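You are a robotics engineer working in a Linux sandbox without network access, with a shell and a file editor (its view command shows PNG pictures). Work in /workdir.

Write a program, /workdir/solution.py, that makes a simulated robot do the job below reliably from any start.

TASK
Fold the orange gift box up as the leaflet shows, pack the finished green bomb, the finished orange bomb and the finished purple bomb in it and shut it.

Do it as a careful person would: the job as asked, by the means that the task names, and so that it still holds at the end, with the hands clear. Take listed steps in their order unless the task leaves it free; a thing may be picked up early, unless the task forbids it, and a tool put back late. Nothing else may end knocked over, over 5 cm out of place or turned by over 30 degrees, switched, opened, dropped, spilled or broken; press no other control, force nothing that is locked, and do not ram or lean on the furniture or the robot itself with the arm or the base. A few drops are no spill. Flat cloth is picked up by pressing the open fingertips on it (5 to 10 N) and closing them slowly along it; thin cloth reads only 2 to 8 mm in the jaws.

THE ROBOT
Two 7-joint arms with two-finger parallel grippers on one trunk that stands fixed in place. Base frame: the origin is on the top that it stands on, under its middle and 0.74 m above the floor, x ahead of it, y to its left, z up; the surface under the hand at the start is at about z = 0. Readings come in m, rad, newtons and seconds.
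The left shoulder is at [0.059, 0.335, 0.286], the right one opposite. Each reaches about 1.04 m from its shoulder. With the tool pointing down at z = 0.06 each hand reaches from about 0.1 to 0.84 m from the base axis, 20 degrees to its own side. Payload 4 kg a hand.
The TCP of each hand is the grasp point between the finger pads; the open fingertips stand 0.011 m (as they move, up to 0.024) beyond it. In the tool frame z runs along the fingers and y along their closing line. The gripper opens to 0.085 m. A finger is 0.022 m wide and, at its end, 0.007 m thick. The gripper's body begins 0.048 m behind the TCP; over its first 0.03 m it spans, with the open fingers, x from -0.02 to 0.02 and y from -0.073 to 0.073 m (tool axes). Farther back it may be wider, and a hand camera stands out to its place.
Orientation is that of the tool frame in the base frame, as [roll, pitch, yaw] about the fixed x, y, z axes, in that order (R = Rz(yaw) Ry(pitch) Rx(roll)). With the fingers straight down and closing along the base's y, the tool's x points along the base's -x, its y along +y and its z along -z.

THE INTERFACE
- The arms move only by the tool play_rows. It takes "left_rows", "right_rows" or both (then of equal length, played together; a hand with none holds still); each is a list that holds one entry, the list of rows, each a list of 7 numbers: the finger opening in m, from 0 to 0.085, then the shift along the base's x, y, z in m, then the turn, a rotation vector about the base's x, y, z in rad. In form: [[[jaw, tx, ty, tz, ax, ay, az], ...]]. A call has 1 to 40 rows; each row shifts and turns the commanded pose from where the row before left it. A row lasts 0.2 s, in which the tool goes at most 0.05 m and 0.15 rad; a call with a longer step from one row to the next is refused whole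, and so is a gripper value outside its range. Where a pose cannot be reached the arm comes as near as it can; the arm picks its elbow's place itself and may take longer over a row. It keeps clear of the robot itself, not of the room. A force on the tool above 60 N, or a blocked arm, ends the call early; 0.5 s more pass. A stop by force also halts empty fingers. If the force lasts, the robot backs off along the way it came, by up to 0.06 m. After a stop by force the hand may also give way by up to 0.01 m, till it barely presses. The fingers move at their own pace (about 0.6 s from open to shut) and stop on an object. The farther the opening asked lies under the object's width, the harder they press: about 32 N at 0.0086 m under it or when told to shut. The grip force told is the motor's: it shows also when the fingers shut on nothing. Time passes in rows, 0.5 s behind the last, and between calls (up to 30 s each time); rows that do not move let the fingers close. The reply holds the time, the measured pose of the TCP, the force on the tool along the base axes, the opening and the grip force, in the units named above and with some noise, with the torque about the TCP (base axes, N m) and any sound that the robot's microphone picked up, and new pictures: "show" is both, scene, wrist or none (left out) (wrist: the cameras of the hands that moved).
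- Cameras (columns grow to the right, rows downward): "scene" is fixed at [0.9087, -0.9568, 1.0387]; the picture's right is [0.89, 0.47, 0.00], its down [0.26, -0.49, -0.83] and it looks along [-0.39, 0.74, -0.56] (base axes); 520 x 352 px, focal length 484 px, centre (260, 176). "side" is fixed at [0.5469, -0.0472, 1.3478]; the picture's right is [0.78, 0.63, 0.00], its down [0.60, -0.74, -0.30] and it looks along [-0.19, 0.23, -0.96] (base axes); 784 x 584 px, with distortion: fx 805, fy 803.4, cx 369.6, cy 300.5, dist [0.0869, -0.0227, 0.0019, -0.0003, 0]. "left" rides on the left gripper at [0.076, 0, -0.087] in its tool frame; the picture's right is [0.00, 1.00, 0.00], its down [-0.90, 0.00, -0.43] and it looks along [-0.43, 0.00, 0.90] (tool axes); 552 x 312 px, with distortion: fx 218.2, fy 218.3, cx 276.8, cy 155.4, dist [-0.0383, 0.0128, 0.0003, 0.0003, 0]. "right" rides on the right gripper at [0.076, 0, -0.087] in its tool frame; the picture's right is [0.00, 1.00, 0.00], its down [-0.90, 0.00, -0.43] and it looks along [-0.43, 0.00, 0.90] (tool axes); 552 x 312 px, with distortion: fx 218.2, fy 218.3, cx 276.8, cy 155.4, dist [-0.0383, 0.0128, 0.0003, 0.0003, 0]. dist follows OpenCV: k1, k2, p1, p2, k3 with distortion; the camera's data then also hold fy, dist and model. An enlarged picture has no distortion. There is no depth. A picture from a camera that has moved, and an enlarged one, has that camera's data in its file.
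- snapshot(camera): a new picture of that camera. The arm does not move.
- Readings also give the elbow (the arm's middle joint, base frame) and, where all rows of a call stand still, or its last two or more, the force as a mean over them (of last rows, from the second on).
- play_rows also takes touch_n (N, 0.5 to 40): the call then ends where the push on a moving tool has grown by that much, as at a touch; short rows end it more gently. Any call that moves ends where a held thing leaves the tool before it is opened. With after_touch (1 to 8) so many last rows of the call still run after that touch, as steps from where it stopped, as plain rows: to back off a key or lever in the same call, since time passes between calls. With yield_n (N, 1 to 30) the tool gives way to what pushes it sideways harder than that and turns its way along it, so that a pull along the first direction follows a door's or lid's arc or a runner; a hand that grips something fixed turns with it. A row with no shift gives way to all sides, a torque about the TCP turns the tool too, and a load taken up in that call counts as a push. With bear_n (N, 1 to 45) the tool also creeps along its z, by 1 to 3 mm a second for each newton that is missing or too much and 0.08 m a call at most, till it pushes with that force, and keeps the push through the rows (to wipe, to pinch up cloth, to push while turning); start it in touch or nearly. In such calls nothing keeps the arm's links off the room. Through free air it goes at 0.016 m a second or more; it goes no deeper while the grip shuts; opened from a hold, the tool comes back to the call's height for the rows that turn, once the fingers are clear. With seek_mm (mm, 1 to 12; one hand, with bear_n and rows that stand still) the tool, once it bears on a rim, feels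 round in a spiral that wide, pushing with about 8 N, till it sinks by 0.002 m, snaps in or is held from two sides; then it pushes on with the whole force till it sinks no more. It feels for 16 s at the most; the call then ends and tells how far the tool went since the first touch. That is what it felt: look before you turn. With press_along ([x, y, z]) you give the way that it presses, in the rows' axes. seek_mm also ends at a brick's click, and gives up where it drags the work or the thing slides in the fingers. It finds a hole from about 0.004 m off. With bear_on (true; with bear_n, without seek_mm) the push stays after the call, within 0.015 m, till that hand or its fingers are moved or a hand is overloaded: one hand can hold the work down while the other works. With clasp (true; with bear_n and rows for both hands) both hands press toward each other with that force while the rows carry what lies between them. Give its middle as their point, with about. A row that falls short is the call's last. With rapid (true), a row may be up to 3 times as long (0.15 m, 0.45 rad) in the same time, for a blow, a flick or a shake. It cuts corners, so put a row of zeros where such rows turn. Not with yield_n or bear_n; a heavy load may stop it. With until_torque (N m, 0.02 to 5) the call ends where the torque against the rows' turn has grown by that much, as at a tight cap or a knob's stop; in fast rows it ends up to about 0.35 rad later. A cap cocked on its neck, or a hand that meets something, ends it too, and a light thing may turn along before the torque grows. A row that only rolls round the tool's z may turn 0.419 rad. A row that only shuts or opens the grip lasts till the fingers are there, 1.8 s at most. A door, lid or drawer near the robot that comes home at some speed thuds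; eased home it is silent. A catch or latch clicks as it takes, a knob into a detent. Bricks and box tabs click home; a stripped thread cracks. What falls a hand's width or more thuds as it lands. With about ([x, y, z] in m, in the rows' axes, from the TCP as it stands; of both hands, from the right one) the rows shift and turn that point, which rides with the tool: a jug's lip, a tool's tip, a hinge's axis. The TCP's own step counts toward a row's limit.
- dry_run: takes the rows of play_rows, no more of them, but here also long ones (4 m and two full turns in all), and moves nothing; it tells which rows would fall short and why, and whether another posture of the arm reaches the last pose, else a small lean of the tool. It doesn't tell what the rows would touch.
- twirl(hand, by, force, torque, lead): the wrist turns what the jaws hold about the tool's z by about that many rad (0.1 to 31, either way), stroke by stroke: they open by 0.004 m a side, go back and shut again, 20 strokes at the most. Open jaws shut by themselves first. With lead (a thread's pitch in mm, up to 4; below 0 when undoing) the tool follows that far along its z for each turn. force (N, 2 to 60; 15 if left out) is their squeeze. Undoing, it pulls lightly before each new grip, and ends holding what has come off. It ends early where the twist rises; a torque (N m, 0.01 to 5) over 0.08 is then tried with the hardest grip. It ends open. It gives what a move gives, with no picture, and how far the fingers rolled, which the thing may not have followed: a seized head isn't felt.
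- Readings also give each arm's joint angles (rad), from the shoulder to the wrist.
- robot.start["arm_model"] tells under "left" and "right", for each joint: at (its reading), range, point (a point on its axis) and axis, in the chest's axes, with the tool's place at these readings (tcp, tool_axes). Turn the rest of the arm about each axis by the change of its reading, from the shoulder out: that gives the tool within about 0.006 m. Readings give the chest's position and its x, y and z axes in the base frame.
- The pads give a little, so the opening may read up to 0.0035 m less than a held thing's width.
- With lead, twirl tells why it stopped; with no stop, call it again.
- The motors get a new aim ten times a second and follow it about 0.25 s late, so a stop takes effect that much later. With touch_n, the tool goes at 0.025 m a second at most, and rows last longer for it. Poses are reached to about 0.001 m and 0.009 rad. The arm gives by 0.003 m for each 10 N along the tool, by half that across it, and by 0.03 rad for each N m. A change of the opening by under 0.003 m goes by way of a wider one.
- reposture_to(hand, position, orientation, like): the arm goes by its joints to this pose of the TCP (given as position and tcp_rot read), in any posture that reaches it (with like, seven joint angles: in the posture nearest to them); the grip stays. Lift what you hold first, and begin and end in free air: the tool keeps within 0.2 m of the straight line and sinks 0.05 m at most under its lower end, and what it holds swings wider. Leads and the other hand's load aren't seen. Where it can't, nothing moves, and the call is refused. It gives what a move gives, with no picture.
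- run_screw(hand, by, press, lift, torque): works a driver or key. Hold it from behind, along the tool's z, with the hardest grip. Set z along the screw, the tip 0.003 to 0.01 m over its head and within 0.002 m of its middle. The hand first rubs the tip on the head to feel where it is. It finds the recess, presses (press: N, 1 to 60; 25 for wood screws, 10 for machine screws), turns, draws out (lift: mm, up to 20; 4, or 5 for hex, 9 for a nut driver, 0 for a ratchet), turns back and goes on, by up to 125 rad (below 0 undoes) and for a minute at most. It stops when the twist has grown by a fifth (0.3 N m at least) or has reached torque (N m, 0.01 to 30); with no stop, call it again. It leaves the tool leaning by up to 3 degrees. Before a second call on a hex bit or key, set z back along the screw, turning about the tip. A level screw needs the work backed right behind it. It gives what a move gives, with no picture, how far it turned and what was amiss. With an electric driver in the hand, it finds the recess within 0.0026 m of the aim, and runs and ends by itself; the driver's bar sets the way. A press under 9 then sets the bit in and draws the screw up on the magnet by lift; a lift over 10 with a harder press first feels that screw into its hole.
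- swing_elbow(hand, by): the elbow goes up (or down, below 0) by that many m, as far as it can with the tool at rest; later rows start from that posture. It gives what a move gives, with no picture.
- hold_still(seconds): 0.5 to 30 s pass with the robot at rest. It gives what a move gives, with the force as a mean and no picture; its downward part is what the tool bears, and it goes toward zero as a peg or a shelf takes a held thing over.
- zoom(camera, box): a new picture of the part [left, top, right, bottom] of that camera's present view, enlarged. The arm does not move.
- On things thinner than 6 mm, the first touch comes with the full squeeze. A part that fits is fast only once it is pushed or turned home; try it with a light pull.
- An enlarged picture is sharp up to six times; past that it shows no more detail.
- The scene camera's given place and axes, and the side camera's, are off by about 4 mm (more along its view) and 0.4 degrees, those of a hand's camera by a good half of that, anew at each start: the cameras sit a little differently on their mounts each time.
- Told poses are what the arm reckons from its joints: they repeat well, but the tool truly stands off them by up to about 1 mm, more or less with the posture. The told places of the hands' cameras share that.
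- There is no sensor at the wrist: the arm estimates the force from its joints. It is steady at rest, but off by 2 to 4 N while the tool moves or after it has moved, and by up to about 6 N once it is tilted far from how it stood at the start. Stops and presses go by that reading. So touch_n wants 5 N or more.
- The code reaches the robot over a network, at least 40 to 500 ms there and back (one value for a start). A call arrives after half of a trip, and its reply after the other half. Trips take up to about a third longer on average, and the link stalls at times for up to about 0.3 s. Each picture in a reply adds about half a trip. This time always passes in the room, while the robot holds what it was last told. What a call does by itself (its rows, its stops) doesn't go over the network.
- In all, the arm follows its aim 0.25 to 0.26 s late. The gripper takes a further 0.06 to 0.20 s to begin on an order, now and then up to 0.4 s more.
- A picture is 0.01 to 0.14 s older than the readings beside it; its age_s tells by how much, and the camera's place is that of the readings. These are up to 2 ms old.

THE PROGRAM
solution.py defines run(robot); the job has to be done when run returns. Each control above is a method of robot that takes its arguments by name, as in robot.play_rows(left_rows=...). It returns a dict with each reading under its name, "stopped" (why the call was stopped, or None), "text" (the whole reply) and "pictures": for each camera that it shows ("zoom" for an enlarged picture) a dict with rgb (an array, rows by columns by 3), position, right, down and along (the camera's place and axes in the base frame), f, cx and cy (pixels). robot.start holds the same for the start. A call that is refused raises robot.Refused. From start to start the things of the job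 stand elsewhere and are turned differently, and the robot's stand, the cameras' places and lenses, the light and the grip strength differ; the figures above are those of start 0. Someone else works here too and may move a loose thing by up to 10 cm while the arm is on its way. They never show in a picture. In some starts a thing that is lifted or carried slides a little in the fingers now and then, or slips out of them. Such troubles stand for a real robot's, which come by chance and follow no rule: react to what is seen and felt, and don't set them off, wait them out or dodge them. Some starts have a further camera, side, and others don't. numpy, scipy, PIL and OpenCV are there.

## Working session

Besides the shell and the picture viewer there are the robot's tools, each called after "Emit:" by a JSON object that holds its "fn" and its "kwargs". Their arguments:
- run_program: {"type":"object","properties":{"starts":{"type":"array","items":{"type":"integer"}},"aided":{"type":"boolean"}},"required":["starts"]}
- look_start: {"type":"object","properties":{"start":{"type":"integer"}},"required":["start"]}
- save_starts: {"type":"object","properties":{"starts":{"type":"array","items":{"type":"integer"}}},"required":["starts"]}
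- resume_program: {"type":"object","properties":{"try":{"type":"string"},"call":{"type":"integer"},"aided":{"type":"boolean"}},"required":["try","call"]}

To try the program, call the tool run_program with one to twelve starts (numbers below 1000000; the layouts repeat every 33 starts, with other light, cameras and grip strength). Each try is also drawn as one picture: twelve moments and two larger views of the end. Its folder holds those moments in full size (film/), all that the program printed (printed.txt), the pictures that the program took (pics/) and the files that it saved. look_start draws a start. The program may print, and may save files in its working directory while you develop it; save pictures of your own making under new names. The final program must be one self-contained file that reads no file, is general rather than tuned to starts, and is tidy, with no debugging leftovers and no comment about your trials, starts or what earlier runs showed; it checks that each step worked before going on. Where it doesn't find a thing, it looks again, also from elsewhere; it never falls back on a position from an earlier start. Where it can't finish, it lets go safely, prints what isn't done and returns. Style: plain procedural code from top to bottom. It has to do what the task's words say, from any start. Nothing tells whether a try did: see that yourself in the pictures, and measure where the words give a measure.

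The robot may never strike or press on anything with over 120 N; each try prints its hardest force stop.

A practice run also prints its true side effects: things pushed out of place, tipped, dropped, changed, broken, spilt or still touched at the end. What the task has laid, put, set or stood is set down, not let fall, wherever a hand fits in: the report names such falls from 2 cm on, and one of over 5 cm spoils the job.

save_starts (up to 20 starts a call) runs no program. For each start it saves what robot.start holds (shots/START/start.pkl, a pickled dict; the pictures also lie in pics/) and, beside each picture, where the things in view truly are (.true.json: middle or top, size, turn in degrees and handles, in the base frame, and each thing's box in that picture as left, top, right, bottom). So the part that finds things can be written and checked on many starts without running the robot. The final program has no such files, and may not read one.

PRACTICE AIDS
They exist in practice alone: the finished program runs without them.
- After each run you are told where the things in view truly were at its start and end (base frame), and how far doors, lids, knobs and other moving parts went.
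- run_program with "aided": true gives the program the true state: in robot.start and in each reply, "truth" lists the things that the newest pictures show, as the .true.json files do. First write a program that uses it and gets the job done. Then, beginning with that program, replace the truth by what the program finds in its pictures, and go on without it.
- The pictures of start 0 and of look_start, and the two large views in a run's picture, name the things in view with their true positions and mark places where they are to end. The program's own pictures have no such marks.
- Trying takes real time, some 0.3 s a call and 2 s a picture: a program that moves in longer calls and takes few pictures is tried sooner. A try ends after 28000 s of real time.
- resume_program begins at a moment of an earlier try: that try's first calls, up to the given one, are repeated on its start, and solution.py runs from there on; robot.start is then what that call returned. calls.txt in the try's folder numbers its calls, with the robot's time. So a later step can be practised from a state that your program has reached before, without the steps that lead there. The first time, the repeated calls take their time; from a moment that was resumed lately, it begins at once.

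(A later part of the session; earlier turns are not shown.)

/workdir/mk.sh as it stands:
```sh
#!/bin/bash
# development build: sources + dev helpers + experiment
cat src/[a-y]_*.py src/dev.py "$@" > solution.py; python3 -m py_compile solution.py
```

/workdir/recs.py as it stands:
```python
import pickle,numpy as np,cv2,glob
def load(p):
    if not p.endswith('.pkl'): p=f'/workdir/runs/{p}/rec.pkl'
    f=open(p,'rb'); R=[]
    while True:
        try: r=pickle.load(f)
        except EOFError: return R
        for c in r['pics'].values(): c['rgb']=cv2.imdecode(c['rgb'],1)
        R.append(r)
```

```bash
cd /workdir; cat src/e_pack.py src/g_main.py
```

```text
# ---------------------------------------------------------------- packing

def around_bomb(centre, axes, gap):
    """The pose with the pads' ends just past a bomb's middle."""
    return world_pose(centre + 3.5 * axes[:, 2], axes, gap)


def way_in(X, fwd, gap):
    """The poses that bring a bomb down over the front wall and onto the box's floor."""
    axes = at(1, 0, 0, 0, fwd=fwd)[1]
    return [around_bomb(to_world([X, Y, Z]), axes, gap) for Y, Z in ((-45, 280), (-45, 205), (-8, 138), (-3, 62), (-3, 27))]


def reach_in(fwd):
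    move(arm(1), way_in(0, fwd, 50))


def room_at_bomb(hand, centre, axes, obstacles=()):
    tall = [thing for thing in S.things if thing[1] > 100] + ROBOT_PARTS
    return min(hand_room(hand, *around_bomb(centre + [0, 0, z], axes, 50)[:2], [*tall, *obstacles]) for z in (0, 120, 245))


def packing_room():
    """The room to reach into the box with hands that get at the bombs, the box being well clear of these."""
    def clear_of_bombs(boxes):
        return clearance(*placed_at(card, boxes), 0, 0, around)

    card, outside = card_points([S.angles]), [centre for centre in S.bombs.values() if not in_box(centre)]
    around, able = [(disc(*centre[:2], 75), 1) for centre in outside], set()
    for centre in outside:
        margins = {hand: max(room_at_bomb(hand, centre, pointing_down(yaw)) for yaw in range(0, 360, 30)) for hand in HANDS}
        able.add(tuple(hand for hand in HANDS if margins[hand] >= min(20, max(margins.values()))))
    return all_of([any_of([room_for([(reach_in, fwd)], [S.angles], hand) for hand in hands for fwd in (0, 20)]) for hands in able]
                  + [room_within([(clear_of_bombs,)])])


def box_obstacles():
    """The open box's tray and lid, each as a map of distances and a height."""
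    X, Y, _ = np.moveaxis(to_box(np.stack([MAP_X, MAP_Y, 0 * MAP_X], -1)), -1, 0)
    return [(distance_from((abs(X) < 110) & (Y > front) & (Y < back)), height) for front, back, height in ((-55, 55, 72), (0, 105, 230))]


def choose_grip(colour, X):
    """The hand, its lean and its axes at the bomb that suit both the picking and the putting."""
    def worth(choice):
        hand, fwd, axes = choice
        putting = way_in(X, fwd, 50)
        room = min([40, room_at_bomb(hand, centre, axes, box)] + [hand_room(hand, *pose[:2], S.things + ROBOT_PARTS) for pose in putting]
                   + [np.linalg.norm(centre + y * axes[:, 1] - place) - 25 for y in (-43, 43) for place in neighbours])
        swing = abs(split(hand, around_bomb(centre, axes, 50))[1] - split(hand, putting[0])[1])
        return room - 0.5 * fwd - 0.03 * swing - 0.01 * abs(centre[1] - SHOULDER[hand][1])

    centre, neighbours = S.bombs[colour], [place for name, place in S.bombs.items() if name != colour]
    box = [] if in_box(centre) else box_obstacles()
    return max(((hand, fwd, turn(z=yaw) @ at(1, 0, 0, 0, fwd=fwd)[1]) for hand in HANDS for fwd in (0, 10, 20) for yaw in range(-180, 180, 10)), key=worth)


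def holds_bomb(hand):
    return 46 < measured(hand)[2] < 60 and S.last[hand + '_grip_force'] > 1.5


def in_box(centre):
    X, Y, _ = to_box(centre)
    return abs(X) < 100 and abs(Y) < 48


def find_again(colour):
    """Look for a bomb from above; returns its tilt and the heading of its top.

    The orange one does not show against the card: if it was let go in or over the box and is not clearly seen elsewhere, it lies in it."""
    last, lies = S.bombs[colour], [(None, 0, 0, 0.68 if in_box(S.bombs[colour]) else 0.45)]
    for x, y in [(last[0] + 60, last[1])] + [(440, 0), (300, 280), (300, -280)] * (not in_box(last)):
        views = views_from_above(x, y)
        centre, fit = seek_bomb(views, colour, last)
        dbg_bomb(colour, centre, fit)
        if fit > 0.3 and in_box(centre):
            lies.append((centre, 0, 0, 1))
        elif fit > -0.1 and not in_box(centre) and not (in_box(last) and last[2] < 60):
            views = views_from_above(centre[0] + 60, centre[1])
            lies.append(seek_lie(views, colour, seek_bomb(views, colour, centre)[0]))
            dbg_bomb(colour, lies[-1][0], lies[-1][3])
            dbg_log('lie', lies[-1][1:3])
        if lies[-1][3] > 0.72:
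            break
    centre, tilt, heading, _ = max(lies, key=lambda lie: lie[3])
    if centre is None and not in_box(last):
        raise Failed(f'the {colour} bomb is not to be seen')
    S.bombs[colour] = last if centre is None else centre
    note_things()
    return tilt, heading


def close_on_bomb(hand, gap):
    """Close the fingers from this opening, in small steps, until they press lightly. Tells whether they then hold a bomb."""
    move(hand, [(shifted(S.aim[hand], gap=gap), 4)])
    while S.last[hand + '_grip_force'] < 3.8 and gap > 44:
        gap -= 1.1 - S.last[hand + '_grip_force'] / 5
        move(hand, [shifted(S.aim[hand], gap=gap), (shifted(S.aim[hand], gap=gap), 2)])
        dbg('closed %s at %.1f' % (S.last[hand + '_grip_force'], gap), hand)
    return holds_bomb(hand)


def stand_up(colour):
    """Grip a fallen bomb across its axis, turn it toward upright as far as the hand can lean, and set it down on a free spot."""
    def around(centre, yaw, lean, gap=50):
        axes = turn(z=yaw) @ turn(y=-lean) @ pointing_down(0)
        return around_bomb(centre + 4.5 * axes[:, 2], axes, gap)

    def room(hand, centre, yaw, lean):
        return np.min([hand_room(hand, *backed(around(centre + [0, 0, z], yaw, lean), back)[:2], obstacles) for z in (0, 250) for back in (0, 45)], 0)

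    def worths(goal_yaw):
        margin = np.min([free, room(hand, spots, goal_yaw, end), room(hand, spots, goal_yaw, 0)], 0)
        return np.minimum(margin, 25) - 0.03 * np.linalg.norm(spots - centre, axis=1) - 0.03 * abs(wrap(goal_yaw - yaw))

    (tilt, heading), centre = find_again(colour), S.bombs[colour]
    if not tilt:
        return
    obstacles = [thing for thing in S.things if on_map(thing[0], *centre[:2]) > 0] + box_obstacles() + ROBOT_PARTS
    grips = [(hand, heading + 90 - 90 * way, lean, np.clip(lean + way * tilt, -45, 55)) for hand in HANDS for way in SIDES for lean in range(-45, 56, 10)]
    hand, yaw, lean, end = max(grips, key=lambda grip: min(room(grip[0], centre, *grip[1:3]), 12) + 0.25 * abs(grip[3] - grip[2]) - 0.02 * abs(grip[3]))
    if room(hand, centre, yaw, lean) < -40:
        raise Failed(f'no hand gets at the fallen {colour} bomb')
    spots = lattice(range(120, 600, 20), range(-600, 601, 20), [31])
    free = np.min([on_map(distance, *spots.T[:2]) for distance in (S.table, S.board, *(thing[0] for thing in obstacles))], 0) - 42
    goal_yaw = max(range(0, 360, 15), key=lambda goal_yaw: worths(goal_yaw).max())
    start = around(centre, yaw, lean, 80)
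    dbg_log('stand', hand, yaw, lean, end, room(hand, centre, yaw, lean), goal_yaw, worths(goal_yaw).max(), spots[worths(goal_yaw).argmax()])
    park(other(hand))
    travel({hand: high(backed(start, 45))})
    move(hand, [backed(start, 45), (start, 6)])
    if not close_on_bomb(hand, 57):
        raise Failed(f'the fallen {colour} bomb was not gripped')
    goal = around(spots[worths(goal_yaw).argmax()], goal_yaw, end, S.aim[hand][2])
    move(hand, [(shifted(S.aim[hand], dz=15), 3), high(S.aim[hand])])
    travel({hand: high(goal)})
    if holds_bomb(hand):
        S.bombs[colour], opened = goal[0], shifted(goal, gap=goal[2] + 12)
        move(hand, [shifted(goal, dz=20), (goal, 4), (opened, 6), (backed(opened, 45), 4), high(backed(opened, 45))])


def pick_up(colour, hand, axes):
    """Home in on a bomb, close on it gently and lift it. Returns the pose in which it was gripped."""
    first = S.bombs[colour]
    travel({hand: around_bomb(first + [0, 0, 245], axes, 72)})
    for height in (170, 60):
        for _ in range(3):
            aimed = S.bombs[colour]
            move(hand, [around_bomb(aimed + [0, 0, height], axes, 72)])
            centre, fit = seek_bomb([take_view(hand)], colour, aimed)
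            dbg_bomb(colour, centre, fit)
            if fit < 0.35 or np.linalg.norm(centre - first) > 25:
                raise Failed(f'the {colour} bomb is no longer where it was')
            S.bombs[colour] = centre
            if np.linalg.norm(centre - aimed) < 10:
                break
    move(hand, [around_bomb(centre + [0, 0, 45], axes, 72), (around_bomb(centre, axes, 72), 5), (around_bomb(centre, axes, 57), 3)])
    holding, gripped = close_on_bomb(hand, 54.5), S.aim[hand]
    if not holding or move(hand, [(shifted(gripped, dz=15), 3), shifted(gripped, dz=115)], carrying=True):
        raise Failed(f'the {colour} bomb was not picked up')
    return gripped


def put_in(colour, hand, fwd, X, gripped):
    """Carry the held bomb over the box, look at the box once more and set the bomb down in it; if that cannot be done, put it back."""
    def carry_to(poses, step):
        lost = move(hand, poses, step=step, carrying=True) or not holds_bomb(hand)
        S.bombs[colour] = measured(hand)[0]
        if lost:
            raise Failed(f'the {colour} bomb slipped')

    gap = gripped[2]
    try:
        carry_to([high(gripped)] + way_in(X, fwd, gap)[:2], 35)
        look([hand])
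        path = way_in(X, fwd, gap)
        carry_to([path[2], path[3], (path[4], 6)], 25)
    except Failed:
        if holds_bomb(hand):
            carry_to([high(S.aim[hand]), high(gripped), shifted(gripped, dz=15), (gripped, 3)], 25)
        raise
    dbg('down', hand)
    move(hand, [(shifted(path[4], gap=gap + 6), 3), shifted(path[2], gap=gap + 6)])


def pack(colour, side):
    """Set a bomb down near the box's middle, slide it to that side (0: leave it there) and see that it is inside."""
    def finger(X, Z):
        return at(side, X, 0, Z, fwd=fwd, y=-7)

    hand, fwd, axes = choose_grip(colour, 15 * side)
    dbg('grip %s %s %s %.0f' % (colour, hand, fwd, angle_of(*axes[:2, 0])))
    park(other(hand))
    if in_box(S.bombs[colour]):
        travel({hand: way_in(0, fwd, 0)[1]})
    else:
        put_in(colour, hand, fwd, 15 * side, pick_up(colour, hand, axes))
    if side:
        move(hand, [finger(-21, 135), (finger(-21, 135), 5), finger(-21, 65), (finger(-21, 17), 5), (finger(33, 17), 10), finger(20, 17), finger(0, 135)])
    move(hand, [way_in(0, fwd, 0)[1]])
    find_again(colour)
    if in_box(S.bombs[colour]):
        del S.bombs[colour]


# ---------------------------------------------------------------- the job

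def held(hold, steps, hoped):
    """Hold the box down, see where exactly it lies, do the steps, let go and see whether the creases have come to the hoped angles."""
    before = S.box
    hold[0](*hold[1:])
    S.hoped = {'floor': 0} if angle('floor') > 4 else {}
    look([other(S.holder[0])])
    if apart(before, S.box) > 11:
        raise Failed('the box is no longer where it was')
    S.hoped = hoped
    for step, *arguments in steps:
        step(*arguments)
    let_go()
    look()


def withdraw():
    """Draw the hands back and up: first the working one, opened a little, then the one that holds the box down."""
    holder, S.holder = S.holder and S.holder[0], None
    for hand in sorted(HANDS, key=lambda hand: hand == holder):
        for away in (lambda pose: pose, lambda pose: backed(pose, 70 * (pose[0][2] < 200)), high, high):
            sync(hand)
            try:
                move(hand, [(away(shifted(S.aim[hand], gap=min(measured(hand)[2] + 4 * (hand != holder), 85))), 3)], step=15, roughly=True)
            except Failed as why:
                dbg_log('withdraw', hand, why)
                continue
    go_home()


def until(done, what, attempt, tries=4):
    """Repeat an attempt, which is told its number, until its result is seen. Places where an arm fell short are shunned meanwhile."""
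    for number in range(tries):
        if done():
            break
        try:
            attempt(number)
        except Failed as why:
            print(f'Trouble in {what}: {why}')
            dbg('FAILED %s: %s' % (what, why))
            S.too_tight += [S.box] * ('reach' in str(why))
            withdraw()
            look_from_above()
        dbg('== ' + what)
    S.too_tight = []
    if not done():
        raise Failed(what)


def ears(sides, ends, to):
    return {('ear', side, end): to for side in sides for end in ends}


def on_both_sides(rooms, work):
    """Do some work on one side of the box and on the other, first where there is more room."""
    first = roomiest(rooms)
    work(first)
    work(-first)


def raise_walls():
    """Crease the front and the back wall and stand them up, each from the side that has more room."""
    creasing = {(side, camera): room_for([(hold_back_wall, side), (crease_front_wall, side, camera, 6), (crease_back_wall, side, camera)],
                                         [{}] + [{'floor': a, 'back': a, 'front': 18 + a / 4} for a in (25, 55)])
                for camera in (1, -1) for side in SIDES}
    holds = (175, 25, 0), (175, 38, 30), (215, 25, 30), (215, 38, 0), (215, 38, -45)
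    ways = [(1, 1, hold) for hold in holds[:2]] + [(-1, 1, holds[0])] + [(-1, -1, hold) for hold in holds[1:]]
    back = {(hold, side, side * wing, camera): room_for([(hold_side_flap, side, *hold), (stand_back_wall, side, side * wing, camera),
                                                         (fold_back_wall, side, side * wing, camera, 159)],
                                                        [{'back': 25}, {'back': 10}, {'back': 60}, {'back': 155, 'lid': -10}])
            for wing, camera, hold in ways for side in SIDES}
    front = {(hold, side, camera): room_for([(hold_side_flap, side, *hold), (fold_front_wall, side, camera, 158)], [{'back': 90}])
             for hold in holds for camera in (1, -1) for side in SIDES}

    def side_for(stages, slack=22):
        make_room(all_of([room_for([], [S.angles])] + [any_of(rooms.values()) for rooms in stages]), slack)
        return roomiest(stages[0])

    def front_crease(number):
        side, camera = side_for([creasing, back], 5)
        dbg('front crease %d %d' % (side, camera))
        held((hold_back_wall, side), [(crease_front_wall, side, camera, 6 + 1.5 * number)], {'front': 19})

    def back_crease(number):
        side, camera = side_for([creasing, back])
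        held((hold_back_wall, side), [(crease_back_wall, side, camera)], {'front': 22, 'back': 23, 'floor': 23})

    def back_wall(number):
        hold, side, *way = side_for([back])
        steps = [(stand_back_wall, side, *way)] * int(angle('back') < 50) + [(fold_back_wall, side, *way, 158 + 2 * number)]
        dbg('back wall %s %s %s' % (hold, side, way))
        held((hold_side_flap, side, *hold), steps, {'back': 92, 'lid': 0, **ears(SIDES, [1], -22)})

    def front_wall(number):
        S.angles['floor'] = 0
        hold, side, camera = side_for([front], 8)
        dbg('front wall %s %d %d' % (hold, side, camera))
        held((hold_side_flap, side, *hold), [(fold_front_wall, side, camera, 157 + 2 * number)], {'front': 89, **ears(SIDES, [-1], -13)})

    until(lambda: angle('front') > 9, 'creasing the front wall', front_crease, 6)
    until(lambda: angle('back') > 11, 'creasing the back wall', back_crease)
    until(lambda: angle('back') > 86.5, 'standing the back wall up', back_wall)
    until(lambda: angle('front') > 82, 'standing the front wall up', front_wall)


def turn_ears_in():
    def room(side):
        return room_for([(hold_floor, side), (fold_ears, side, {1: 165, -1: 165})], [S.angles])

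    def work(side):
        def open_ends():
            return [end for end in (1, -1) if angle(('ear', side, end)) < 78]

        def attempt(number):
            make_room(room(side))
            held((hold_floor, side), [(fold_ears, side, {end: 165 + 3 * number for end in open_ends()})],
                 {'front': 84, 'back': 83, **ears([side], (1, -1), 93)})

        until(lambda: not open_ends(), 'turning the ears in', attempt)

    on_both_sides({side: room(side) for side in SIDES}, work)


def side_wall_room(side):
    return room_for([(hold_floor, side, 36, 16, 4), (crease_side, side, 7), (square_front_wall, side), (square_back_wall, side, 88),
                     (roll_side, side, False), (seat_tab, side)], [S.angles, {**S.angles, ('outer', side): 50}])


def make_side_wall(side):
    """Crease a side flap, set the front and back wall upright for it, and roll it over the ears until it is locked."""
    hold, room, outer, top, inner = (hold_floor, side, 36, 16, 4), side_wall_room(side), ('outer', side), ('top', side), ('inner', side)
    wall, aims, seatings = {outer: 90, top: 84, inner: 95}, [], []

    def crease(number):
        make_room(room)
        held(hold, [(crease_side, side, 7 + 1.5 * number)], {outer: 12, top: 3, inner: 3})

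    def walls_square():
        return angle('front') > 85.5 and abs(angle('back') - 88.7) < 2.6

    def square(number):
        make_room(room, 14)
        aims.append(np.clip(aims[-1] + 88.7 - angle('back') if number else 88.5 + 0.4 * max(76 - angle('back'), 0), 81, 95))
        held(hold, [(square_front_wall, side)] * int(angle('front') < 87) + [(square_back_wall, side, aims[-1])], {'front': 89, 'back': 89})

    def standing():
        return angle(outer) > 80 and angle(top) + angle(inner) > 150

    def roll(number):
        for count in range(3):
            if not standing() and (not walls_square() or number + count == 0 and angle(('outer', -side)) < 80):
                square(count)
        make_room(room, 14)
        seatings.append(standing())
        held(hold, [(straddle_side, side) if standing() else (roll_side, side, angle(top) + angle(inner) > 60), (seat_tab, side)], wall)

    until(lambda: folded(S.angles)[inner][:, 2].max() > 22, 'creasing a side flap', crease, 5)
    until(lambda: standing() and (S.clicked or sum(seatings) > 1), 'rolling a side wall', roll, 5)
    S.angles.update(wall)


def turn_wings_in():
    def room(side):
        return room_for([(hold_floor, side, 22, 50), (fold_wing, side, 171)], [S.angles])

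    def work(side):
        def attempt(number):
            make_room(room(side))
            held((hold_floor, side, 22, 50), [(fold_wing, side, 171 + 2 * number)], {('wing', side): 100})

        until(lambda: angle(('wing', side)) > 80, 'turning a wing in', attempt)

    on_both_sides({side: room(side) for side in SIDES}, work)


def bend_tuck():
    def attempt(number):
        rooms = {side: room_for([(hold_floor, side, 22, 50), (crease_tuck, side)], [S.angles, {**S.angles, 'lid': -58}]) for side in SIDES}
        make_room(any_of(rooms.values()))
        side = roomiest(rooms)
        held((hold_floor, side, 22, 50), [(crease_tuck, side)], {'back': 87, 'lid': -24, 'tuck': 45})

    until(lambda: angle('tuck') > 28, 'creasing the tuck', attempt, 3)


def shutting_rooms():
    return {(side, yaw): room_for([(bend_lid, side, -28, 45), (shut_lid, side, yaw, 25, 68)], [S.angles]) for yaw in (0, 180) for side in SIDES}


def pack_bombs():
    """Pack the bombs, if possible at a place where the box can also be shut."""
    for colour, place in (('green', 1), ('orange', -1), ('purple', 0)):
        def attempt(number):
            fallen = number and find_again(colour)[0]
            if not in_box(S.bombs[colour]):
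                room = packing_room()
                both = all_of([room, any_of(shutting_rooms().values())])
                make_room(both if len(S.bombs) == 3 and best_place(both)[1] > 12 else room)
            if fallen:
                stand_up(colour)
            else:
                pack(colour, place)

        until(lambda: colour not in S.bombs, f'packing the {colour} bomb', attempt, 8)


def shut_box():
    def lid():
        return angle('lid') + angle('back') - 90

    def side_for(slack):
        make_room(any_of(rooms.values()), slack)
        return roomiest(rooms)

    def bend(number):
        side, _ = side_for(8)
        S.hoped = {'back': 90, 'lid': 28, 'tuck': 68}
        bend_lid(side, lid(), angle('tuck'))
        look()

    def shut(number):
        until(lambda: lid() > 8 and angle('tuck') > 55, 'bending the lid forward', bend, 3)
        side, yaw = side_for(14)
        S.hoped = {'lid': 90, 'tuck': 88}
        dbg('shut %d %d' % (side, yaw))
        shut_lid(side, yaw, lid(), angle('tuck'))
        look()

    rooms = shutting_rooms()
    until(lambda: lid() > 83, 'shutting the lid', shut)


def run(robot):
    begin(robot)
    try:
        go_home()
        survey()
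        raise_walls()
        turn_ears_in()
        on_both_sides({side: side_wall_room(side) for side in SIDES}, make_side_wall)
        turn_wings_in()
        bend_tuck()
        pack_bombs()
        shut_box()
        print('The box is folded, packed and shut.')
    except Failed as why:
        print('Not done:', why, 'and all that follows it.')
        withdraw()
    dbg_end()
```

```bash
cd /workdir; cat src/d_place.py
```

```text
# ---------------------------------------------------------------- where to work
# A `room` is a function that tells, for many poses of the box, how far some steps stay from all limits (-inf once it is under `least`).

# Balls that cover a hand: x, y and the distance behind the fingertips in the tool frame, and the radius.
HAND_BALLS = np.array([[0, 0, 8, 13], [0, 0, 45, 28], [0, 42, 78, 24], [0, -42, 78, 24], [0, 0, 130, 45], [80, 0, 122, 24],
                       [55, 25, 172, 30], [55, -25, 172, 30], [0, 0, 230, 45], [0, 0, 333, 50]], float)


def hand_balls(tcp, axes):
    return tcp[..., None, :] + (HAND_BALLS[:, :3] * [1, 1, -1] + [0, 0, 24]) @ axes.T


def rehearse(steps):
    """The poses, in the box's frame, that each side's hand takes in these steps, those taken together, and the spots that are pressed on."""
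    kept = S.box, S.aim, S.holder
    S.box, S.aim, S.rehearsal = (0, 0, 90), dict(S.aim), []
    for step, *arguments in steps:
        step(*arguments)
    poses, pairs = {side: [] for side in SIDES}, []
    for key in S.rehearsal:
        for side in SIDES:
            if key.get(arm(side)):
                place, axes = to_box(key[arm(side)][0]), turn(z=-90) @ key[arm(side)][1]
                for before, was in poses[side][-1:]:
                    swing = Rotation.from_matrix(axes @ was.T).as_rotvec(degrees=True)
                    if 50 < np.linalg.norm(place - before) and np.linalg.norm(swing) < 60:
                        poses[side].append(((place + before) / 2, turn(*swing / 2) @ was))
                poses[side].append((place, axes))
        if all(poses.values()):
            pairs.append([poses[side][-1] for side in SIDES])
    pressed = [to_box(key['pressed']) for key in S.rehearsal if 'pressed' in key]
    (S.box, S.aim, S.holder), S.rehearsal = kept, None
    return poses, pairs, pressed


def thinned(rows, size):
    """One of the rows for each cell of that size."""
    return rows[np.unique(np.round(rows / size), axis=0, return_index=True)[1]]


def dot(a, b):
    return (a * b).sum(-1, keepdims=True)


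def elbow_for(hand, wrist):
    """Where the elbow is when it is up."""
    length = np.linalg.norm(wrist - SHOULDER[hand], axis=-1, keepdims=True)
    out = (wrist - SHOULDER[hand]) / length
    up = [0, 0, 1] - out * out[..., 2:]
    run = np.clip((UPPER_ARM ** 2 - FOREARM ** 2 + length ** 2) / (2 * length), -UPPER_ARM, UPPER_ARM)
    return SHOULDER[hand] + run * out + up * np.sqrt((UPPER_ARM ** 2 - run ** 2) / (dot(up, up) + 1e-9))


def reach_margin(hand, tcp, fingers, camera):
    """How far, in mm or quarter degrees, an arm with its elbow up is from the trunk and from the limits of its elbow and wrist."""
    wrist = tcp - WRIST_BACK * fingers
    shoulder, out = SHOULDER[hand][:2], (wrist - SHOULDER[hand])[..., :2]
    from_trunk = np.linalg.norm(shoulder + out * np.clip(-dot(shoulder, out) / (dot(out, out) + 1), 0, 1), axis=-1, keepdims=True)
    length, forearm = np.linalg.norm(wrist - SHOULDER[hand], axis=-1, keepdims=True), (wrist - elbow_for(hand, wrist)) / FOREARM
    bend = np.degrees(np.arccos(np.clip(dot(forearm, fingers), -1, 1)))
    roll = np.degrees(np.arccos(np.clip(dot(forearm, camera) / (sin(bend) + 1e-6), -1, 1)))
    ahead = np.maximum(wrist[..., :1] + 20, out[..., 1:] * np.sign(shoulder[1]))
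    from_other = np.linalg.norm((wrist - SHOULDER[other(hand)])[..., :2], axis=-1, keepdims=True)
    return np.min([from_trunk - 70, from_other - 170, ahead, length - 250, 720 - length, 4 * (112 - bend), 4 * (bend - 8), 4 * (168 - roll)], 0)[..., 0]


def clearance(x, y, z, radius, obstacles):
    """How far balls stay from the obstacles; heights are known better and count more."""
    return np.min([np.maximum(on_map(distance, x, y) - radius, 3 * (z - height - radius)) for distance, height in obstacles], 0).min(-1)


def hand_room(hand, tcp, axes, obstacles):
    """How much room a hand and its arm have at these places of the TCP."""
    return np.minimum(clearance(*np.moveaxis(hand_balls(tcp, axes), -1, 0), HAND_BALLS[:, 3], obstacles),
                      reach_margin(hand, tcp, axes[:, 2], axes[:, 0]))


def card_points(shapes):
    """Points along the card's edges, for each of these sets of crease angles."""
    return thinned(np.concatenate([along_outline(outline, 25)[0] for angles in shapes for outline in folded(angles).values()]), 20)


def card_room(boxes, card):
    """How far the card stays from other things; lying flat it passes under the robot."""
    room = clearance(*placed_at(card, boxes), card[:, 2], 5, S.things)
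    raised = card[card[:, 2] > 14]
    return np.minimum(room, clearance(*placed_at(raised, boxes), raised[:, 2], -5, ROBOT_PARTS)) if len(raised) else room


def table_room(boxes, card, pressed=()):
    """How far the floor's middle, the spots that bear a load and, with some to spare, the card's middle lie from the table's edge."""
    filled = lattice((-90, 90), (-25, 25), [0]) if angle('tuck') > 28 else []
    support = np.array([[0, 10, 0], *filled, *pressed, card.mean(0)])
    return (on_map(S.table, *placed_at(support, boxes)) - np.r_[np.full(len(support) - 1, 5), 42]).min(-1)


def ball_room(boxes, balls):
    return clearance(*placed_at(balls, boxes), balls[:, 2], balls[:, 3], S.things + ROBOT_PARTS)


def as_row(pose):
    """A pose as nine numbers of like weight: its TCP, the way of its fingers and the way to its camera."""
    return [*pose[0], *(300 * pose[1][:, 2]), *(100 * pose[1][:, 0])]


def from_rows(rows, boxes):
    """The TCPs, fingers and cameras of such rows in the base frame, for many poses of the box."""
    return [np.stack(np.broadcast_arrays(*placed_at(part, boxes * [shift, shift, 1]), part[:, 2]), -1)
            for part, shift in ((rows[:, :3], 1), (rows[:, 3:6] / 300, 0), (rows[:, 6:9] / 100, 0))]


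def arm_room(boxes, rows, side, hand):
    """The reach of the given hand, or else of the hand on that side of the box."""
    room = np.zeros(len(boxes))
    for name in HANDS:
        mine = np.full(len(boxes), name == hand) if hand else (side * sin(boxes[:, 2]) > 0) == (name == 'left')
        room[mine] = reach_margin(name, *from_rows(rows, boxes[mine])).min(-1)
    return room


def arms_apart(boxes, pairs):
    """How far each arm stays from the other arm and its hand, and the box from a turn at which the hands would change sides."""
    ends, chains = [np.stack(from_rows(rows, boxes)) for rows in (pairs[:, :9], pairs[:, 9:])], []
    for hand, (mine, others) in zip(HANDS, (ends, ends[::-1])):
        tcp, fingers, _ = np.where(sin(boxes[:, 2, None, None]) > 0, mine, others)
        wrist = tcp - WRIST_BACK * fingers
        elbow = elbow_for(hand, wrist)
        chains.append([(SHOULDER[hand] + elbow) / 2, elbow, (elbow + wrist) / 2, wrist, (2 * wrist + tcp) / 3])
    gaps = [np.linalg.norm(a - b, axis=-1).min(-1) for i, a in enumerate(chains[0]) for j, b in enumerate(chains[1]) if min(i, j) < 3]
    return np.minimum(np.min(gaps, 0) - 130, 200 * abs(sin(boxes[:, 2])) - 10)


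def room_within(limits):
    def room(boxes, least=-np.inf):
        margin = np.min([np.full(len(boxes), 99.)] + [apart(boxes, place) - 15 for place in S.too_tight], 0)
        for limit, *arguments in limits:
            for part in np.array_split(np.flatnonzero(margin >= least), len(boxes) // 3000 + 1):
                margin[part] = np.minimum(margin[part], limit(boxes[part], *arguments))
        return np.where(margin < least, -np.inf, margin)
    return room


def room_for(steps, shapes, hand=None):
    """The room of these steps, in which the card takes these shapes; with `hand`, that hand does them alone."""
    poses, pairs, pressed = rehearse(steps)
    limits = [(table_room, card_points(shapes[:1]), pressed), (card_room, card_points(shapes))]
    for side in filter(poses.get, SIDES):
        balls = np.concatenate([np.c_[hand_balls(*pose), HAND_BALLS[:, 3]] for pose in poses[side]])
        limits += [(arm_room, thinned(np.array([as_row(pose) for pose in poses[side]]), 40), side, hand), (ball_room, thinned(balls, 20))]
    if pairs:
        limits += [(arms_apart, thinned(np.array([as_row(a) + as_row(b) for a, b in pairs]), 70))]
    return room_within(limits)


def any_of(rooms):
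    return lambda boxes, least=-np.inf: np.max([room(boxes, least) for room in rooms], 0)


def all_of(rooms):
    return lambda boxes, least=-np.inf: room_within([(room, least) for room in rooms])(boxes, least)


def roomiest(rooms):
    """The key of the first room that is ample where the box now is, else of the largest."""
    return max(rooms, key=lambda key: min(rooms[key](S.box[None])[0], 25))


def lattice(*ranges):
    return np.stack(np.meshgrid(*ranges, indexing='ij'), -1).reshape(-1, len(ranges)).astype(float)


def offset(a, b):
    """The step from the pose b of the box to a."""
    step = np.array(a, float) - b
    step[..., 2] = wrap(step[..., 2])
    return step


def apart(a, b):
    """How far two poses of the box lie apart, as its outer parts feel it."""
    return np.linalg.norm(offset(a, b) * [1, 1, 2.6], axis=-1)


def best_place(room, effort=lambda boxes: 0):
    """The best pose of the box and the room that it leaves: the best few of a coarse grid are each improved on ever finer ones."""
    def ranked(boxes, least):
        margin = room(boxes, least)
        order = np.argsort(0.07 * abs(wrap(boxes[:, 2] - 90)) + 0.015 * apart(boxes, S.box) + effort(boxes) - np.minimum(margin, 24))
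        return boxes[order], margin[order]

    places = lattice(range(115, 520, 15), range(-360, 361, 20), range(-175, 180, 10))
    for least in (-12, -40, -150):
        boxes, margin = ranked(places, least)
        if margin[0] > -np.inf:
            break
    seeds, boxes = [], boxes[margin > -np.inf]
    while len(boxes) and len(seeds) < 16:
        seeds.append(boxes[0])
        boxes = boxes[apart(boxes, boxes[0]) > 25 + 8 * len(seeds)]
    around = lattice(range(-10, 11, 5), range(-12, 13, 6), range(-6, 7, 3))
    boxes, margin = ranked((np.array(seeds)[:, None] + around).reshape(-1, 3), least)
    boxes, margin = ranked(boxes[0] + around / 2, least)
    return boxes[0], margin[0]


# ---------------------------------------------------------------- moving the box

def park(hand):
    """Take a hand out of the other's way."""
    travel({hand: world_pose([330, 1.55 * SHOULDER[hand][1], 300], pointing_down(0))})


def make_pushes():
    """Pushes on the flat blank's edges: the panel, the spot, the way into the card, and the blank's move after each stretch."""
    middle, radius, stretches = np.array([0., 48., 0.]), 168., np.array([0, 8, 16, 28, 44, 62, 82, 105, 130])
    pushes = []
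    for side in SIDES:
        for panel, X, Y, inward in (
                ('front', 30, -119, 90), ('front', 80, -119, 90), (('ear', side, -1), 151.5, -84, 180), (('ear', side, 1), 151.5, 84, 180),
                (('inner', side), 188, -49, 90), (('inner', side), 228, -47, 90), (('inner', side), 188, 49, -90),
                (('inner', side), 228, 47, -90), (('inner', side), 248.5, -28, 180), (('inner', side), 248.5, 28, 180),
                (('wing', side), 158, 179, 180), (('wing', side), 135, 201, -110), ('tuck', 94, 245, 180), ('tuck', 45, 282, -90)):
            spot, normal = np.array([side * X, Y, 0.]), np.array([side * cos(inward), sin(inward), 0.])
            for slant in (-12, 0, 12):
                way = turn(z=slant) @ normal
                spin = np.cross(spot - middle, way)[2] / radius ** 2
                moves = [[*(middle + t * np.sinc(spin * t / 2 / np.pi) * turn(z=np.degrees(spin * t / 2)) @ way
                            - turn(z=np.degrees(spin * t)) @ middle)[:2], np.degrees(spin * t)]
                         for t in stretches / np.hypot(1, spin * radius)]
                pushes.append((panel, spot, normal, moves))
    return pushes


def composed(boxes, moves):
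    """Poses of the box after moves given in its own frame."""
    c, s = cos(boxes[..., 2]), sin(boxes[..., 2])
    return boxes + np.stack(np.broadcast_arrays(c * moves[..., 0] - s * moves[..., 1], s * moves[..., 0] + c * moves[..., 1], moves[..., 2]), -1)


def tabulated(function):
    """A quick stand-in for a function of the box's pose."""
    table = np.stack([function(lattice(range(40, 581, 15), range(-450, 451, 15), [yaw])).reshape(37, 61) for yaw in range(-180, 181, 6)], -1)
    return lambda boxes: ndimage.map_coordinates(table, np.moveaxis((offset(boxes, 0) - [40, -450, -180]) / [15, 15, 6], -1, 0), order=1, cval=-99)


def cell_of(boxes, centre):
    """The poses' cells in a grid that is finest around the centre."""
    steps = offset(boxes, centre) * [1, 1, 2.6]
    return np.int32(np.clip(np.rint(np.sign(steps) * np.sqrt(abs(steps) / 1.5)), -20, 20) + 20) @ [41 * 41, 41, 1]


def push_search():
    """A function that searches all series of pushes. It yields, push by push, the poses newly reached (one for each cell around a centre),
    the nearest first, and the first push of the series to that one: the hand, its axes, the spot, the way in and the blank's poses."""
    shape, card = folded(S.angles), card_points([S.angles])
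    spots, normals, moves = map(np.array, zip(*[push[1:] for push in make_pushes() if shape[push[0]][:, 2].max() < 4]))
    clear = tabulated(lambda boxes: np.minimum(card_room(boxes, card), table_room(boxes, card) + 8))
    ground, ways = np.stack([MAP_X, MAP_Y, 0 * MAP_X], -1), [(hand, pointing_down(yaw)) for yaw in (0, 90, -90) for hand in HANDS]
    finger_rooms = np.stack([np.min([hand_room(hand, ground + [0, 0, 24], axes, S.things + ROBOT_PARTS), S.table - 6,
                                     reach_margin(hand, ground + [0, 0, 160], axes[:, 2], axes[:, 0])], 0) for hand, axes in ways], -1)
    finger_rooms = np.minimum(finger_rooms, 30 + 10 * np.array([axes[0, 0] for _, axes in ways]))
    for hand, place in S.out_of_reach:
        finger_rooms[disc(*place[:2], 50) < 0, HANDS.index(hand)::2] = -1

    def search(centre):
        beam, firsts, seen, least = S.box[None], None, [], min(clear(S.box[None])[0] - 2, 8)
        while len(beam):
            boxes = composed(beam[:, None, None], moves)
            tips = composed(boxes, (spots - 14 * normals)[:, None])
            rooms = np.minimum.accumulate(on_map(finger_rooms, tips[..., 0], tips[..., 1]), 2)
            free = np.logical_and.accumulate(clear(boxes) > least, -1) & (rooms.max(-1) > 8)
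            free[..., 0] = False
            found = np.argwhere(free)[np.argsort(apart(boxes[free], centre))]
            cells, index = np.unique(cell_of(boxes[tuple(found.T)], centre), return_index=True)
            found = found[np.sort(index[~np.isin(cells, seen)])]
            firsts = [firsts[i] if firsts else (*ways[rooms[i, j, k].argmax()], spots[j], normals[j], boxes[i, j, :k + 1]) for i, j, k in found]
            beam, seen = boxes[tuple(found.T)], np.union1d(seen, cells)
            if firsts:
                yield beam, firsts[0]
    return search


def plan_push(search, goal):
    """The first of a few pushes that bring the blank nearest to the goal."""
    best = apart(S.box, goal), None
    for count, (boxes, first) in enumerate(search(goal), 1):
        best = min(best, (apart(boxes[0], goal) + 5 * count, first), key=lambda plan: plan[0])
        if best[0] < 5 * count + 8:
            break
    return best[1]


def push_blank(hand, axes, spot, normal, boxes):
    def finger(box, off=0., z=-1.):
        way = turn(z=box[2]) @ normal
        return world_pose(to_world(spot, box) - way * (off + abs(way @ axes) @ [11, 7, 0]) + [0, 0, z], axes)

    hover = max(card_points([S.angles])[:, 2].max() + 30, 130)
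    park(other(hand))
    try:
        travel({hand: finger(boxes[0], 6, hover)})
        move(hand, [finger(boxes[0], 6, 25), (finger(boxes[0], 6), 4)] + [finger(box) for box in boxes] + [finger(boxes[-1], 4)], step=7)
    except Failed:
        S.out_of_reach.append((hand, measured(hand)[0]))
        raise
    move(hand, [finger(boxes[-1], 4, hover)])
    S.box = boxes[-1]
    dbg('pushed to %s' % S.box, hand)


def push_into(room, slack):
    """Push the blank, with a look after each push, to the best place that pushes can reach."""
    search, pushes = push_search(), np.full(41 ** 3, 100)
    for count, (boxes, _) in enumerate(search(S.box), 1):
        pushes[cell_of(boxes, S.box)] = count
    goal, margin = best_place(room, lambda boxes: 0.7 * pushes[cell_of(boxes, S.box)])
    dbg('room %.0f, %.0f at %s' % (room(S.box[None])[0], margin, goal))
    for count in range(40):
        push = room(S.box[None])[0] < min(margin, 20) - slack - count / 4 and plan_push(search, goal)
        if not push:
            break
        push_blank(*push)
        look_from_above()


def on_front_wall(side, yaw, Z=45, gap=0, box=None):
    box = S.box if box is None else box
    return world_pose(to_world([side * 30, -51, Z], box), pointing_down(box[2] + yaw), gap)


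def reach_front_wall(side, yaw):
    move(arm(side), [on_front_wall(side, yaw, 200), on_front_wall(side, yaw)])


def plan_carry(goal):
    """The grip and the box's poses for the first stretch of a way to the goal, straight or by one stop, on which all has room."""
    def stretches(starts, ends):
        ways = starts[..., None, :] + np.linspace(0, 1, 13)[:, None] * offset(ends, starts)[..., None, :]
        margins = np.array([room(ways[:, 1:].reshape(-1, 3), -30).reshape(len(ways), -1).min(1) for room in rooms])
        return ways, margins.argmax(0), margins.max(0)

    grips = [(hand, side, yaw) for hand in HANDS for side in SIDES for yaw in (0, 180)]
    rooms = [room_for([(reach_front_wall, side, yaw)], [S.angles], hand) for hand, side, yaw in grips]
    stops = goal[None]
    if stretches(S.box, stops)[2][0] < 5:
        stops = np.r_[stops, lattice(range(130, 520, 25), range(-360, 361, 30), range(-180, 180, 15))]
        stops = stops[(any_of(rooms)(stops, 5) > 0) & (apart(stops, S.box) > 30) | (apart(stops, goal) == 0)]
    ways, best, margins = stretches(S.box, stops)
    choice = np.argmax(np.min([margins, stretches(stops, goal)[2]], 0).clip(-99, 10) - 0.01 * (apart(stops, S.box) + apart(stops, goal)))
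    return *grips[best[choice]], ways[choice]


def carry(hand, side, yaw, way):
    """Slide the box along a way, holding it by its front wall."""
    park(other(hand))
    travel({hand: on_front_wall(side, yaw, 200, 30)})
    move(hand, [on_front_wall(side, yaw, 45, 30), (on_front_wall(side, yaw), 6)])
    move(hand, [on_front_wall(side, yaw, 47, 0, box) for box in way[::2]] + [on_front_wall(side, yaw, 45, 0, way[-1])], step=12)
    S.box = way[-1]
    move(hand, [(on_front_wall(side, yaw, 45, 30), 4), on_front_wall(side, yaw, 200, 30)])
    dbg('carried to %s' % S.box, hand)


def carry_into(room, slack):
    goal, margin = best_place(room)
    dbg('room %.0f, %.0f at %s' % (room(S.box[None])[0], margin, goal))
    for _ in range(4):
        if room(S.box[None])[0] < min(margin, 20) - slack and apart(S.box, goal) > 5:
            carry(*plan_carry(goal))
            look_from_above()


def make_room(room, slack=5):
    """Push or carry the box until the coming steps have room, bring the hands to its sides and look at it."""
    if room(S.box[None])[0] < min(10, 20 - slack):
        (carry_into if angle('front') > 70 else push_into)(room, slack)
    if room(S.box[None])[0] < -35:
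        raise Failed('there is no room for the next step')
    travel({arm(side): ready(side) for side in SIDES})
    look()
```

```bash
cd /workdir; ./mk.sh watch.py; timeout 300 python3 mock.py 057_start46 2>&1 | tail -5
```

```text
The box is folded, packed and shut.
cpu 26.973231077194214 clock 942.7000000000007 pictures 119
```

Emit:
{"fn": "run_program", "kwargs": {"starts": [179,190,193,194,175,183,191,165,173,177,182,189], "aided": true}}

```text
start 179: the program ran to its end; ended at 1497 s after 558 calls; force stops 0; side effects: none; picture: runs/065_start179/film.png
truly, at the start (base frame, m): orange gift box middle [0.204, -0.101, 0.001], turned 58.0 degrees; finished green bomb middle [0.392, 0.2, 0.038], turned -130.0 degrees; orange gift box inside top [0.201, -0.099, 0.003], turned 58.0 degrees; finished orange bomb middle [0.451, 0.131, 0.038], turned -152.0 degrees; finished purple bomb middle [0.509, 0.063, 0.038], turned -135.0 degrees; gift board middle [0.451, 0.131, 0.006], turned -140.0 degrees; orange gift box right inner wall middle [0.32, 0.081, 0.001], turned to -0.0 degrees (shut 90.0, open 0.0); orange gift box right wall top middle [0.3, 0.05, 0.001], turned to -0.0 degrees (shut 90.0, open 0.0); orange gift box right outer wall middle [0.28, 0.019, 0.001], turned to -0.0 degrees (shut 90.0, open 0.0); orange gift box right front ear middle [0.343, -0.039, 0.001], turned to -0.0 degrees (shut 90.0, open 0.0); orange gift box front wall middle [0.276, -0.146, 0.001], turned to 0.0 degrees (shut 90.0, open 0.0); orange gift box right back ear middle [0.201, 0.051, 0.001], turned to 0.0 degrees (shut 90.0, open 0.0); orange gift box left front ear middle [0.207, -0.253, 0.001], turned to -0.0 degrees (shut 90.0,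 open 0.0); orange gift box right lid wing middle [0.127, 0.094, 0.001], turned to 0.0 degrees (shut 90.0, open 0.0)
truly, at the end (base frame, m): orange gift box middle [0.317, 0.049, 0.001], turned 126.0 degrees; finished green bomb middle [0.279, 0.099, 0.029], turned -74.0 degrees; orange gift box inside top [0.313, 0.047, 0.003], turned 126.0 degrees; finished orange bomb middle [0.351, -0.005, 0.029], turned -125.0 degrees; finished purple bomb middle [0.317, 0.052, 0.029], turned -133.0 degrees; orange gift box left wall top middle [0.378, -0.035, 0.07], turned to 84.6 degrees (shut 90.0, open 0.0); orange gift box right wall top middle [0.255, 0.134, 0.07], turned to 90.4 degrees (shut 90.0, open 0.0); orange gift box left front ear middle [0.402, -0.018, 0.034], turned to 89.5 degrees (shut 90.0, open 0.0); orange gift box left lid wing middle [0.372, -0.028, 0.042], turned to 93.8 degrees (shut 90.0, open 0.0); orange gift box left outer wall middle [0.38, -0.037, 0.036], turned to 89.6 degrees (shut 90.0, open 0.0); orange gift box right front ear middle [0.278, 0.151, 0.034], turned to 89.5 degrees (shut 90.0, open 0.0); orange gift box right lid wing middle [0.258, 0.127, 0.042], turned to 89.2 degrees (shut 90.0, open 0.0); orange gift box left inner wall middle [0.376, -0.032, 0.037], turned to 94.7 degrees (shut 90.0, open 0.0); orange gift box right outer wall middle [0.253, 0.136, 0.036], turned to 89.6 degrees (shut 90.0, open 0.0); orange gift box right inner wall middle [0.257, 0.131, 0.036], turned to 89.0 degrees (shut 90.0, open 0.0); orange gift box left back ear middle [0.356, -0.051, 0.033], turned to 89.5 degrees (shut 90.0, open 0.0)
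truly, parts that move: orange gift box right inner wall turns from 90 (shut) to 0 (open) degrees: -0 at the start, -0.4 to 108.8 on the way, 89 at the end; orange gift box right wall top turns from 90 (shut) to 0 (open) degrees: -0 at the start, -1.3 to 100.8 on the way, 90.4 at the end; orange gift box right outer wall turns from 90 (shut) to 0 (open) degrees: -0 at the start, -0.1 to 90.4 on the way, 89.6 at the end; orange gift box right front ear turns from 90 (shut) to 0 (open) degrees: -0 at the start, -40.3 to 159 on the way, 89.5 at the end; orange gift box front wall turns from 90 (shut) to 0 (open) degrees: 0 at the start, 0 to 153.1 on the way, 89.2 at the end; orange gift box right back ear turns from 90 (shut) to 0 (open) degrees: 0 at the start, -44.4 to 159.5 on the way, 89.5 at the end; orange gift box left front ear turns from 90 (shut) to 0 (open) degrees: -0 at the start, -40.3 to 161.4 on the way, 89.5 at the end; orange gift box right lid wing turns from 90 (shut) to 0 (open) degrees: 0 at the start, -0.1 to 171.8 on the way, 89.2 at the end
Trouble in packing the green bomb: stopped in row 17 (left hand): the arm was blocked (upper arm on something outside); the commanded pose is now the measured one
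The box is folded, packed and shut.

start 190: the program ran to its end; ended at 2062 s after 728 calls; force stops 0; side effects: none; picture: runs/065_start190/film.png
truly, at the start (base frame, m): orange gift box middle [0.168, -0.054, 0.001], turned 68.0 degrees; finished green bomb middle [0.414, 0.087, 0.038], turned 23.0 degrees; orange gift box inside top [0.164, -0.053, 0.003], turned 68.0 degrees; finished orange bomb middle [0.395, 0.175, 0.038], turned 1.0 degrees; finished purple bomb middle [0.375, 0.263, 0.038], turned 18.0 degrees; orange gift box right front ear middle [0.293, 0.031, 0.001], turned to -0.0 degrees (shut 90.0, open 0.0); orange gift box front wall middle [0.247, -0.086, 0.001], turned to 0.0 degrees (shut 90.0, open 0.0); gift board middle [0.395, 0.175, 0.006], turned 13.0 degrees; orange gift box right outer wall middle [0.221, 0.077, 0.001], turned to -0.0 degrees (shut 90.0, open 0.0); orange gift box right wall top middle [0.235, 0.111, 0.001], turned to -0.0 degrees (shut 90.0, open 0.0); orange gift box left front ear middle [0.198, -0.203, 0.001], turned to -0.0 degrees (shut 90.0, open 0.0); orange gift box right inner wall middle [0.249, 0.145, 0.001], turned to -0.0 degrees (shut 90.0, open 0.0); orange gift box right back ear middle [0.138, 0.095, 0.001], turned to 0.0 degrees (shut 90.0, open 0.0); orange gift box left outer wall middle [0.114, -0.185, 0.001], turned to -0.0 degrees (shut 90.0, open 0.0); orange gift box back wall middle [0.088, -0.022, 0.001], turned to -0.0 degrees (shut 90.0, open 0.0)
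truly, at the end (base frame, m): orange gift box middle [0.295, -0.065, 0.001], turned -57.0 degrees; finished green bomb middle [0.333, -0.121, 0.029], turned -176.0 degrees; orange gift box inside top [0.299, -0.063, 0.003], turned -57.0 degrees; finished orange bomb middle [0.26, -0.013, 0.029], turned -72.0 degrees; finished purple bomb middle [0.295, -0.066, 0.029], turned 13.0 degrees; orange gift box right wall top middle [0.353, -0.152, 0.07], turned to 87.9 degrees (shut 90.0, open 0.0); orange gift box left wall top middle [0.238, 0.022, 0.07], turned to 88.6 degrees (shut 90.0, open 0.0); orange gift box right front ear middle [0.328, -0.168, 0.034], turned to 89.5 degrees (shut 90.0, open 0.0); orange gift box right lid wing middle [0.35, -0.146, 0.042], turned to 89.2 degrees (shut 90.0, open 0.0); orange gift box left lid wing middle [0.243, 0.017, 0.042], turned to 89.2 degrees (shut 90.0, open 0.0); orange gift box right outer wall middle [0.354, -0.155, 0.036], turned to 89.6 degrees (shut 90.0, open 0.0); orange gift box left outer wall middle [0.236, 0.024, 0.036], turned to 89.6 degrees (shut 90.0, open 0.0); orange gift box left back ear middle [0.261, 0.037, 0.033], turned to 89.5 degrees (shut 90.0, open 0.0); orange gift box right inner wall middle [0.351, -0.15, 0.037], turned to 91.5 degrees (shut 90.0, open 0.0); orange gift box left inner wall middle [0.24, 0.019, 0.037], turned to 90.8 degrees (shut 90.0, open 0.0); orange gift box left front ear middle [0.214, 0.006, 0.034], turned to 89.5 degrees (shut 90.0, open 0.0)
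truly, parts that move: orange gift box right front ear turns from 90 (shut) to 0 (open) degrees: -0 at the start, -40.8 to 161.6 on the way, 89.5 at the end; orange gift box front wall turns from 90 (shut) to 0 (open) degrees: 0 at the start, -0.3 to 153.2 on the way, 89.2 at the end; orange gift box right outer wall turns from 90 (shut) to 0 (open) degrees: -0 at the start, -0.1 to 90.3 on the way, 89.6 at the end; orange gift box right wall top turns from 90 (shut) to 0 (open) degrees: -0 at the start, -2 to 99.2 on the way, 87.9 at the end; orange gift box left front ear turns from 90 (shut) to 0 (open) degrees: -0 at the start, -40.8 to 162 on the way, 89.5 at the end; orange gift box right inner wall turns from 90 (shut) to 0 (open) degrees: -0 at the start, -0 to 100.6 on the way, 91.5 at the end; orange gift box right back ear turns from 90 (shut) to 0 (open) degrees: 0 at the start, -51.4 to 156.5 on the way, 89.5 at the end; orange gift box left outer wall turns from 90 (shut) to 0 (open) degrees: -0 at the start, -0 to 90.4 on the way, 89.6 at the end
Trouble in rolling a side wall: stopped in row 16 (left hand): the arm was blocked (upper arm on something outside); the commanded pose is now the measured one
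The box is folded, packed and shut.

start 193: the program ran to its end; ended at 1538 s after 555 calls; force stops 0; side effects: none; picture: runs/065_start193/film.png
truly, at the start (base frame, m): orange gift box middle [0.175, -0.195, 0.001], turned 59.0 degrees; finished green bomb middle [0.312, 0.305, 0.038], turned -121.0 degrees; orange gift box inside top [0.172, -0.193, 0.003], turned 59.0 degrees; finished orange bomb middle [0.38, 0.246, 0.038], turned -143.0 degrees; finished purple bomb middle [0.449, 0.188, 0.038], turned -126.0 degrees; gift board middle [0.38, 0.246, 0.006], turned -131.0 degrees; orange gift box right front ear middle [0.313, -0.13, 0.001], turned to -0.0 degrees (shut 90.0, open 0.0); orange gift box right wall top middle [0.268, -0.043, 0.001], turned to -0.0 degrees (shut 90.0, open 0.0); orange gift box right outer wall middle [0.248, -0.074, 0.001], turned to -0.0 degrees (shut 90.0, open 0.0); orange gift box right inner wall middle [0.286, -0.012, 0.001], turned to -0.0 degrees (shut 90.0, open 0.0); orange gift box front wall middle [0.248, -0.24, 0.001], turned to -0.0 degrees (shut 90.0, open 0.0); orange gift box right back ear middle [0.169, -0.043, 0.001], turned to 0.0 degrees (shut 90.0, open 0.0); orange gift box left front ear middle [0.181, -0.347, 0.001], turned to -0.0 degrees (shut 90.0, open 0.0); orange gift box back wall middle [0.102, -0.151, 0.001], turned to -0.0 degrees (shut 90.0, open 0.0)
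truly, at the end (base frame, m): orange gift box middle [0.364, -0.091, 0.001], turned 89.0 degrees; finished green bomb middle [0.312, 0.305, 0.038], turned -121.0 degrees; orange gift box inside top [0.36, -0.091, 0.003], turned 89.0 degrees; finished orange bomb middle [0.38, 0.246, 0.038], turned -143.0 degrees; finished purple bomb middle [0.449, 0.188, 0.038], turned -126.0 degrees; orange gift box left lid wing middle [0.307, -0.212, 0.119], turned to 0.3 degrees (shut 90.0, open 0.0); orange gift box tuck flap middle [0.308, -0.09, 0.2], turned to 0.4 degrees (shut 90.0, open 0.0); orange gift box left wall top middle [0.362, -0.196, 0.07], turned to 91.6 degrees (shut 90.0, open 0.0); orange gift box left outer wall middle [0.362, -0.198, 0.036], turned to 89.6 degrees (shut 90.0, open 0.0); orange gift box left inner wall middle [0.362, -0.192, 0.036], turned to 87.8 degrees (shut 90.0, open 0.0); orange gift box left front ear middle [0.391, -0.196, 0.034], turned to 89.5 degrees (shut 90.0, open 0.0); orange gift box left back ear middle [0.333, -0.195, 0.034], turned to 89.4 degrees (shut 90.0, open 0.0); orange gift box lid middle [0.31, -0.09, 0.12], turned to -0.3 degrees (shut 90.0, open 0.0); gift board middle [0.38, 0.246, 0.006], turned -131.0 degrees; orange gift box right lid wing middle [0.313, 0.033, 0.119], turned to -0.4 degrees (shut 90.0, open 0.0); orange gift box front wall middle [0.416, -0.092, 0.035], turned to 89.7 degrees (shut 90.0, open 0.0)
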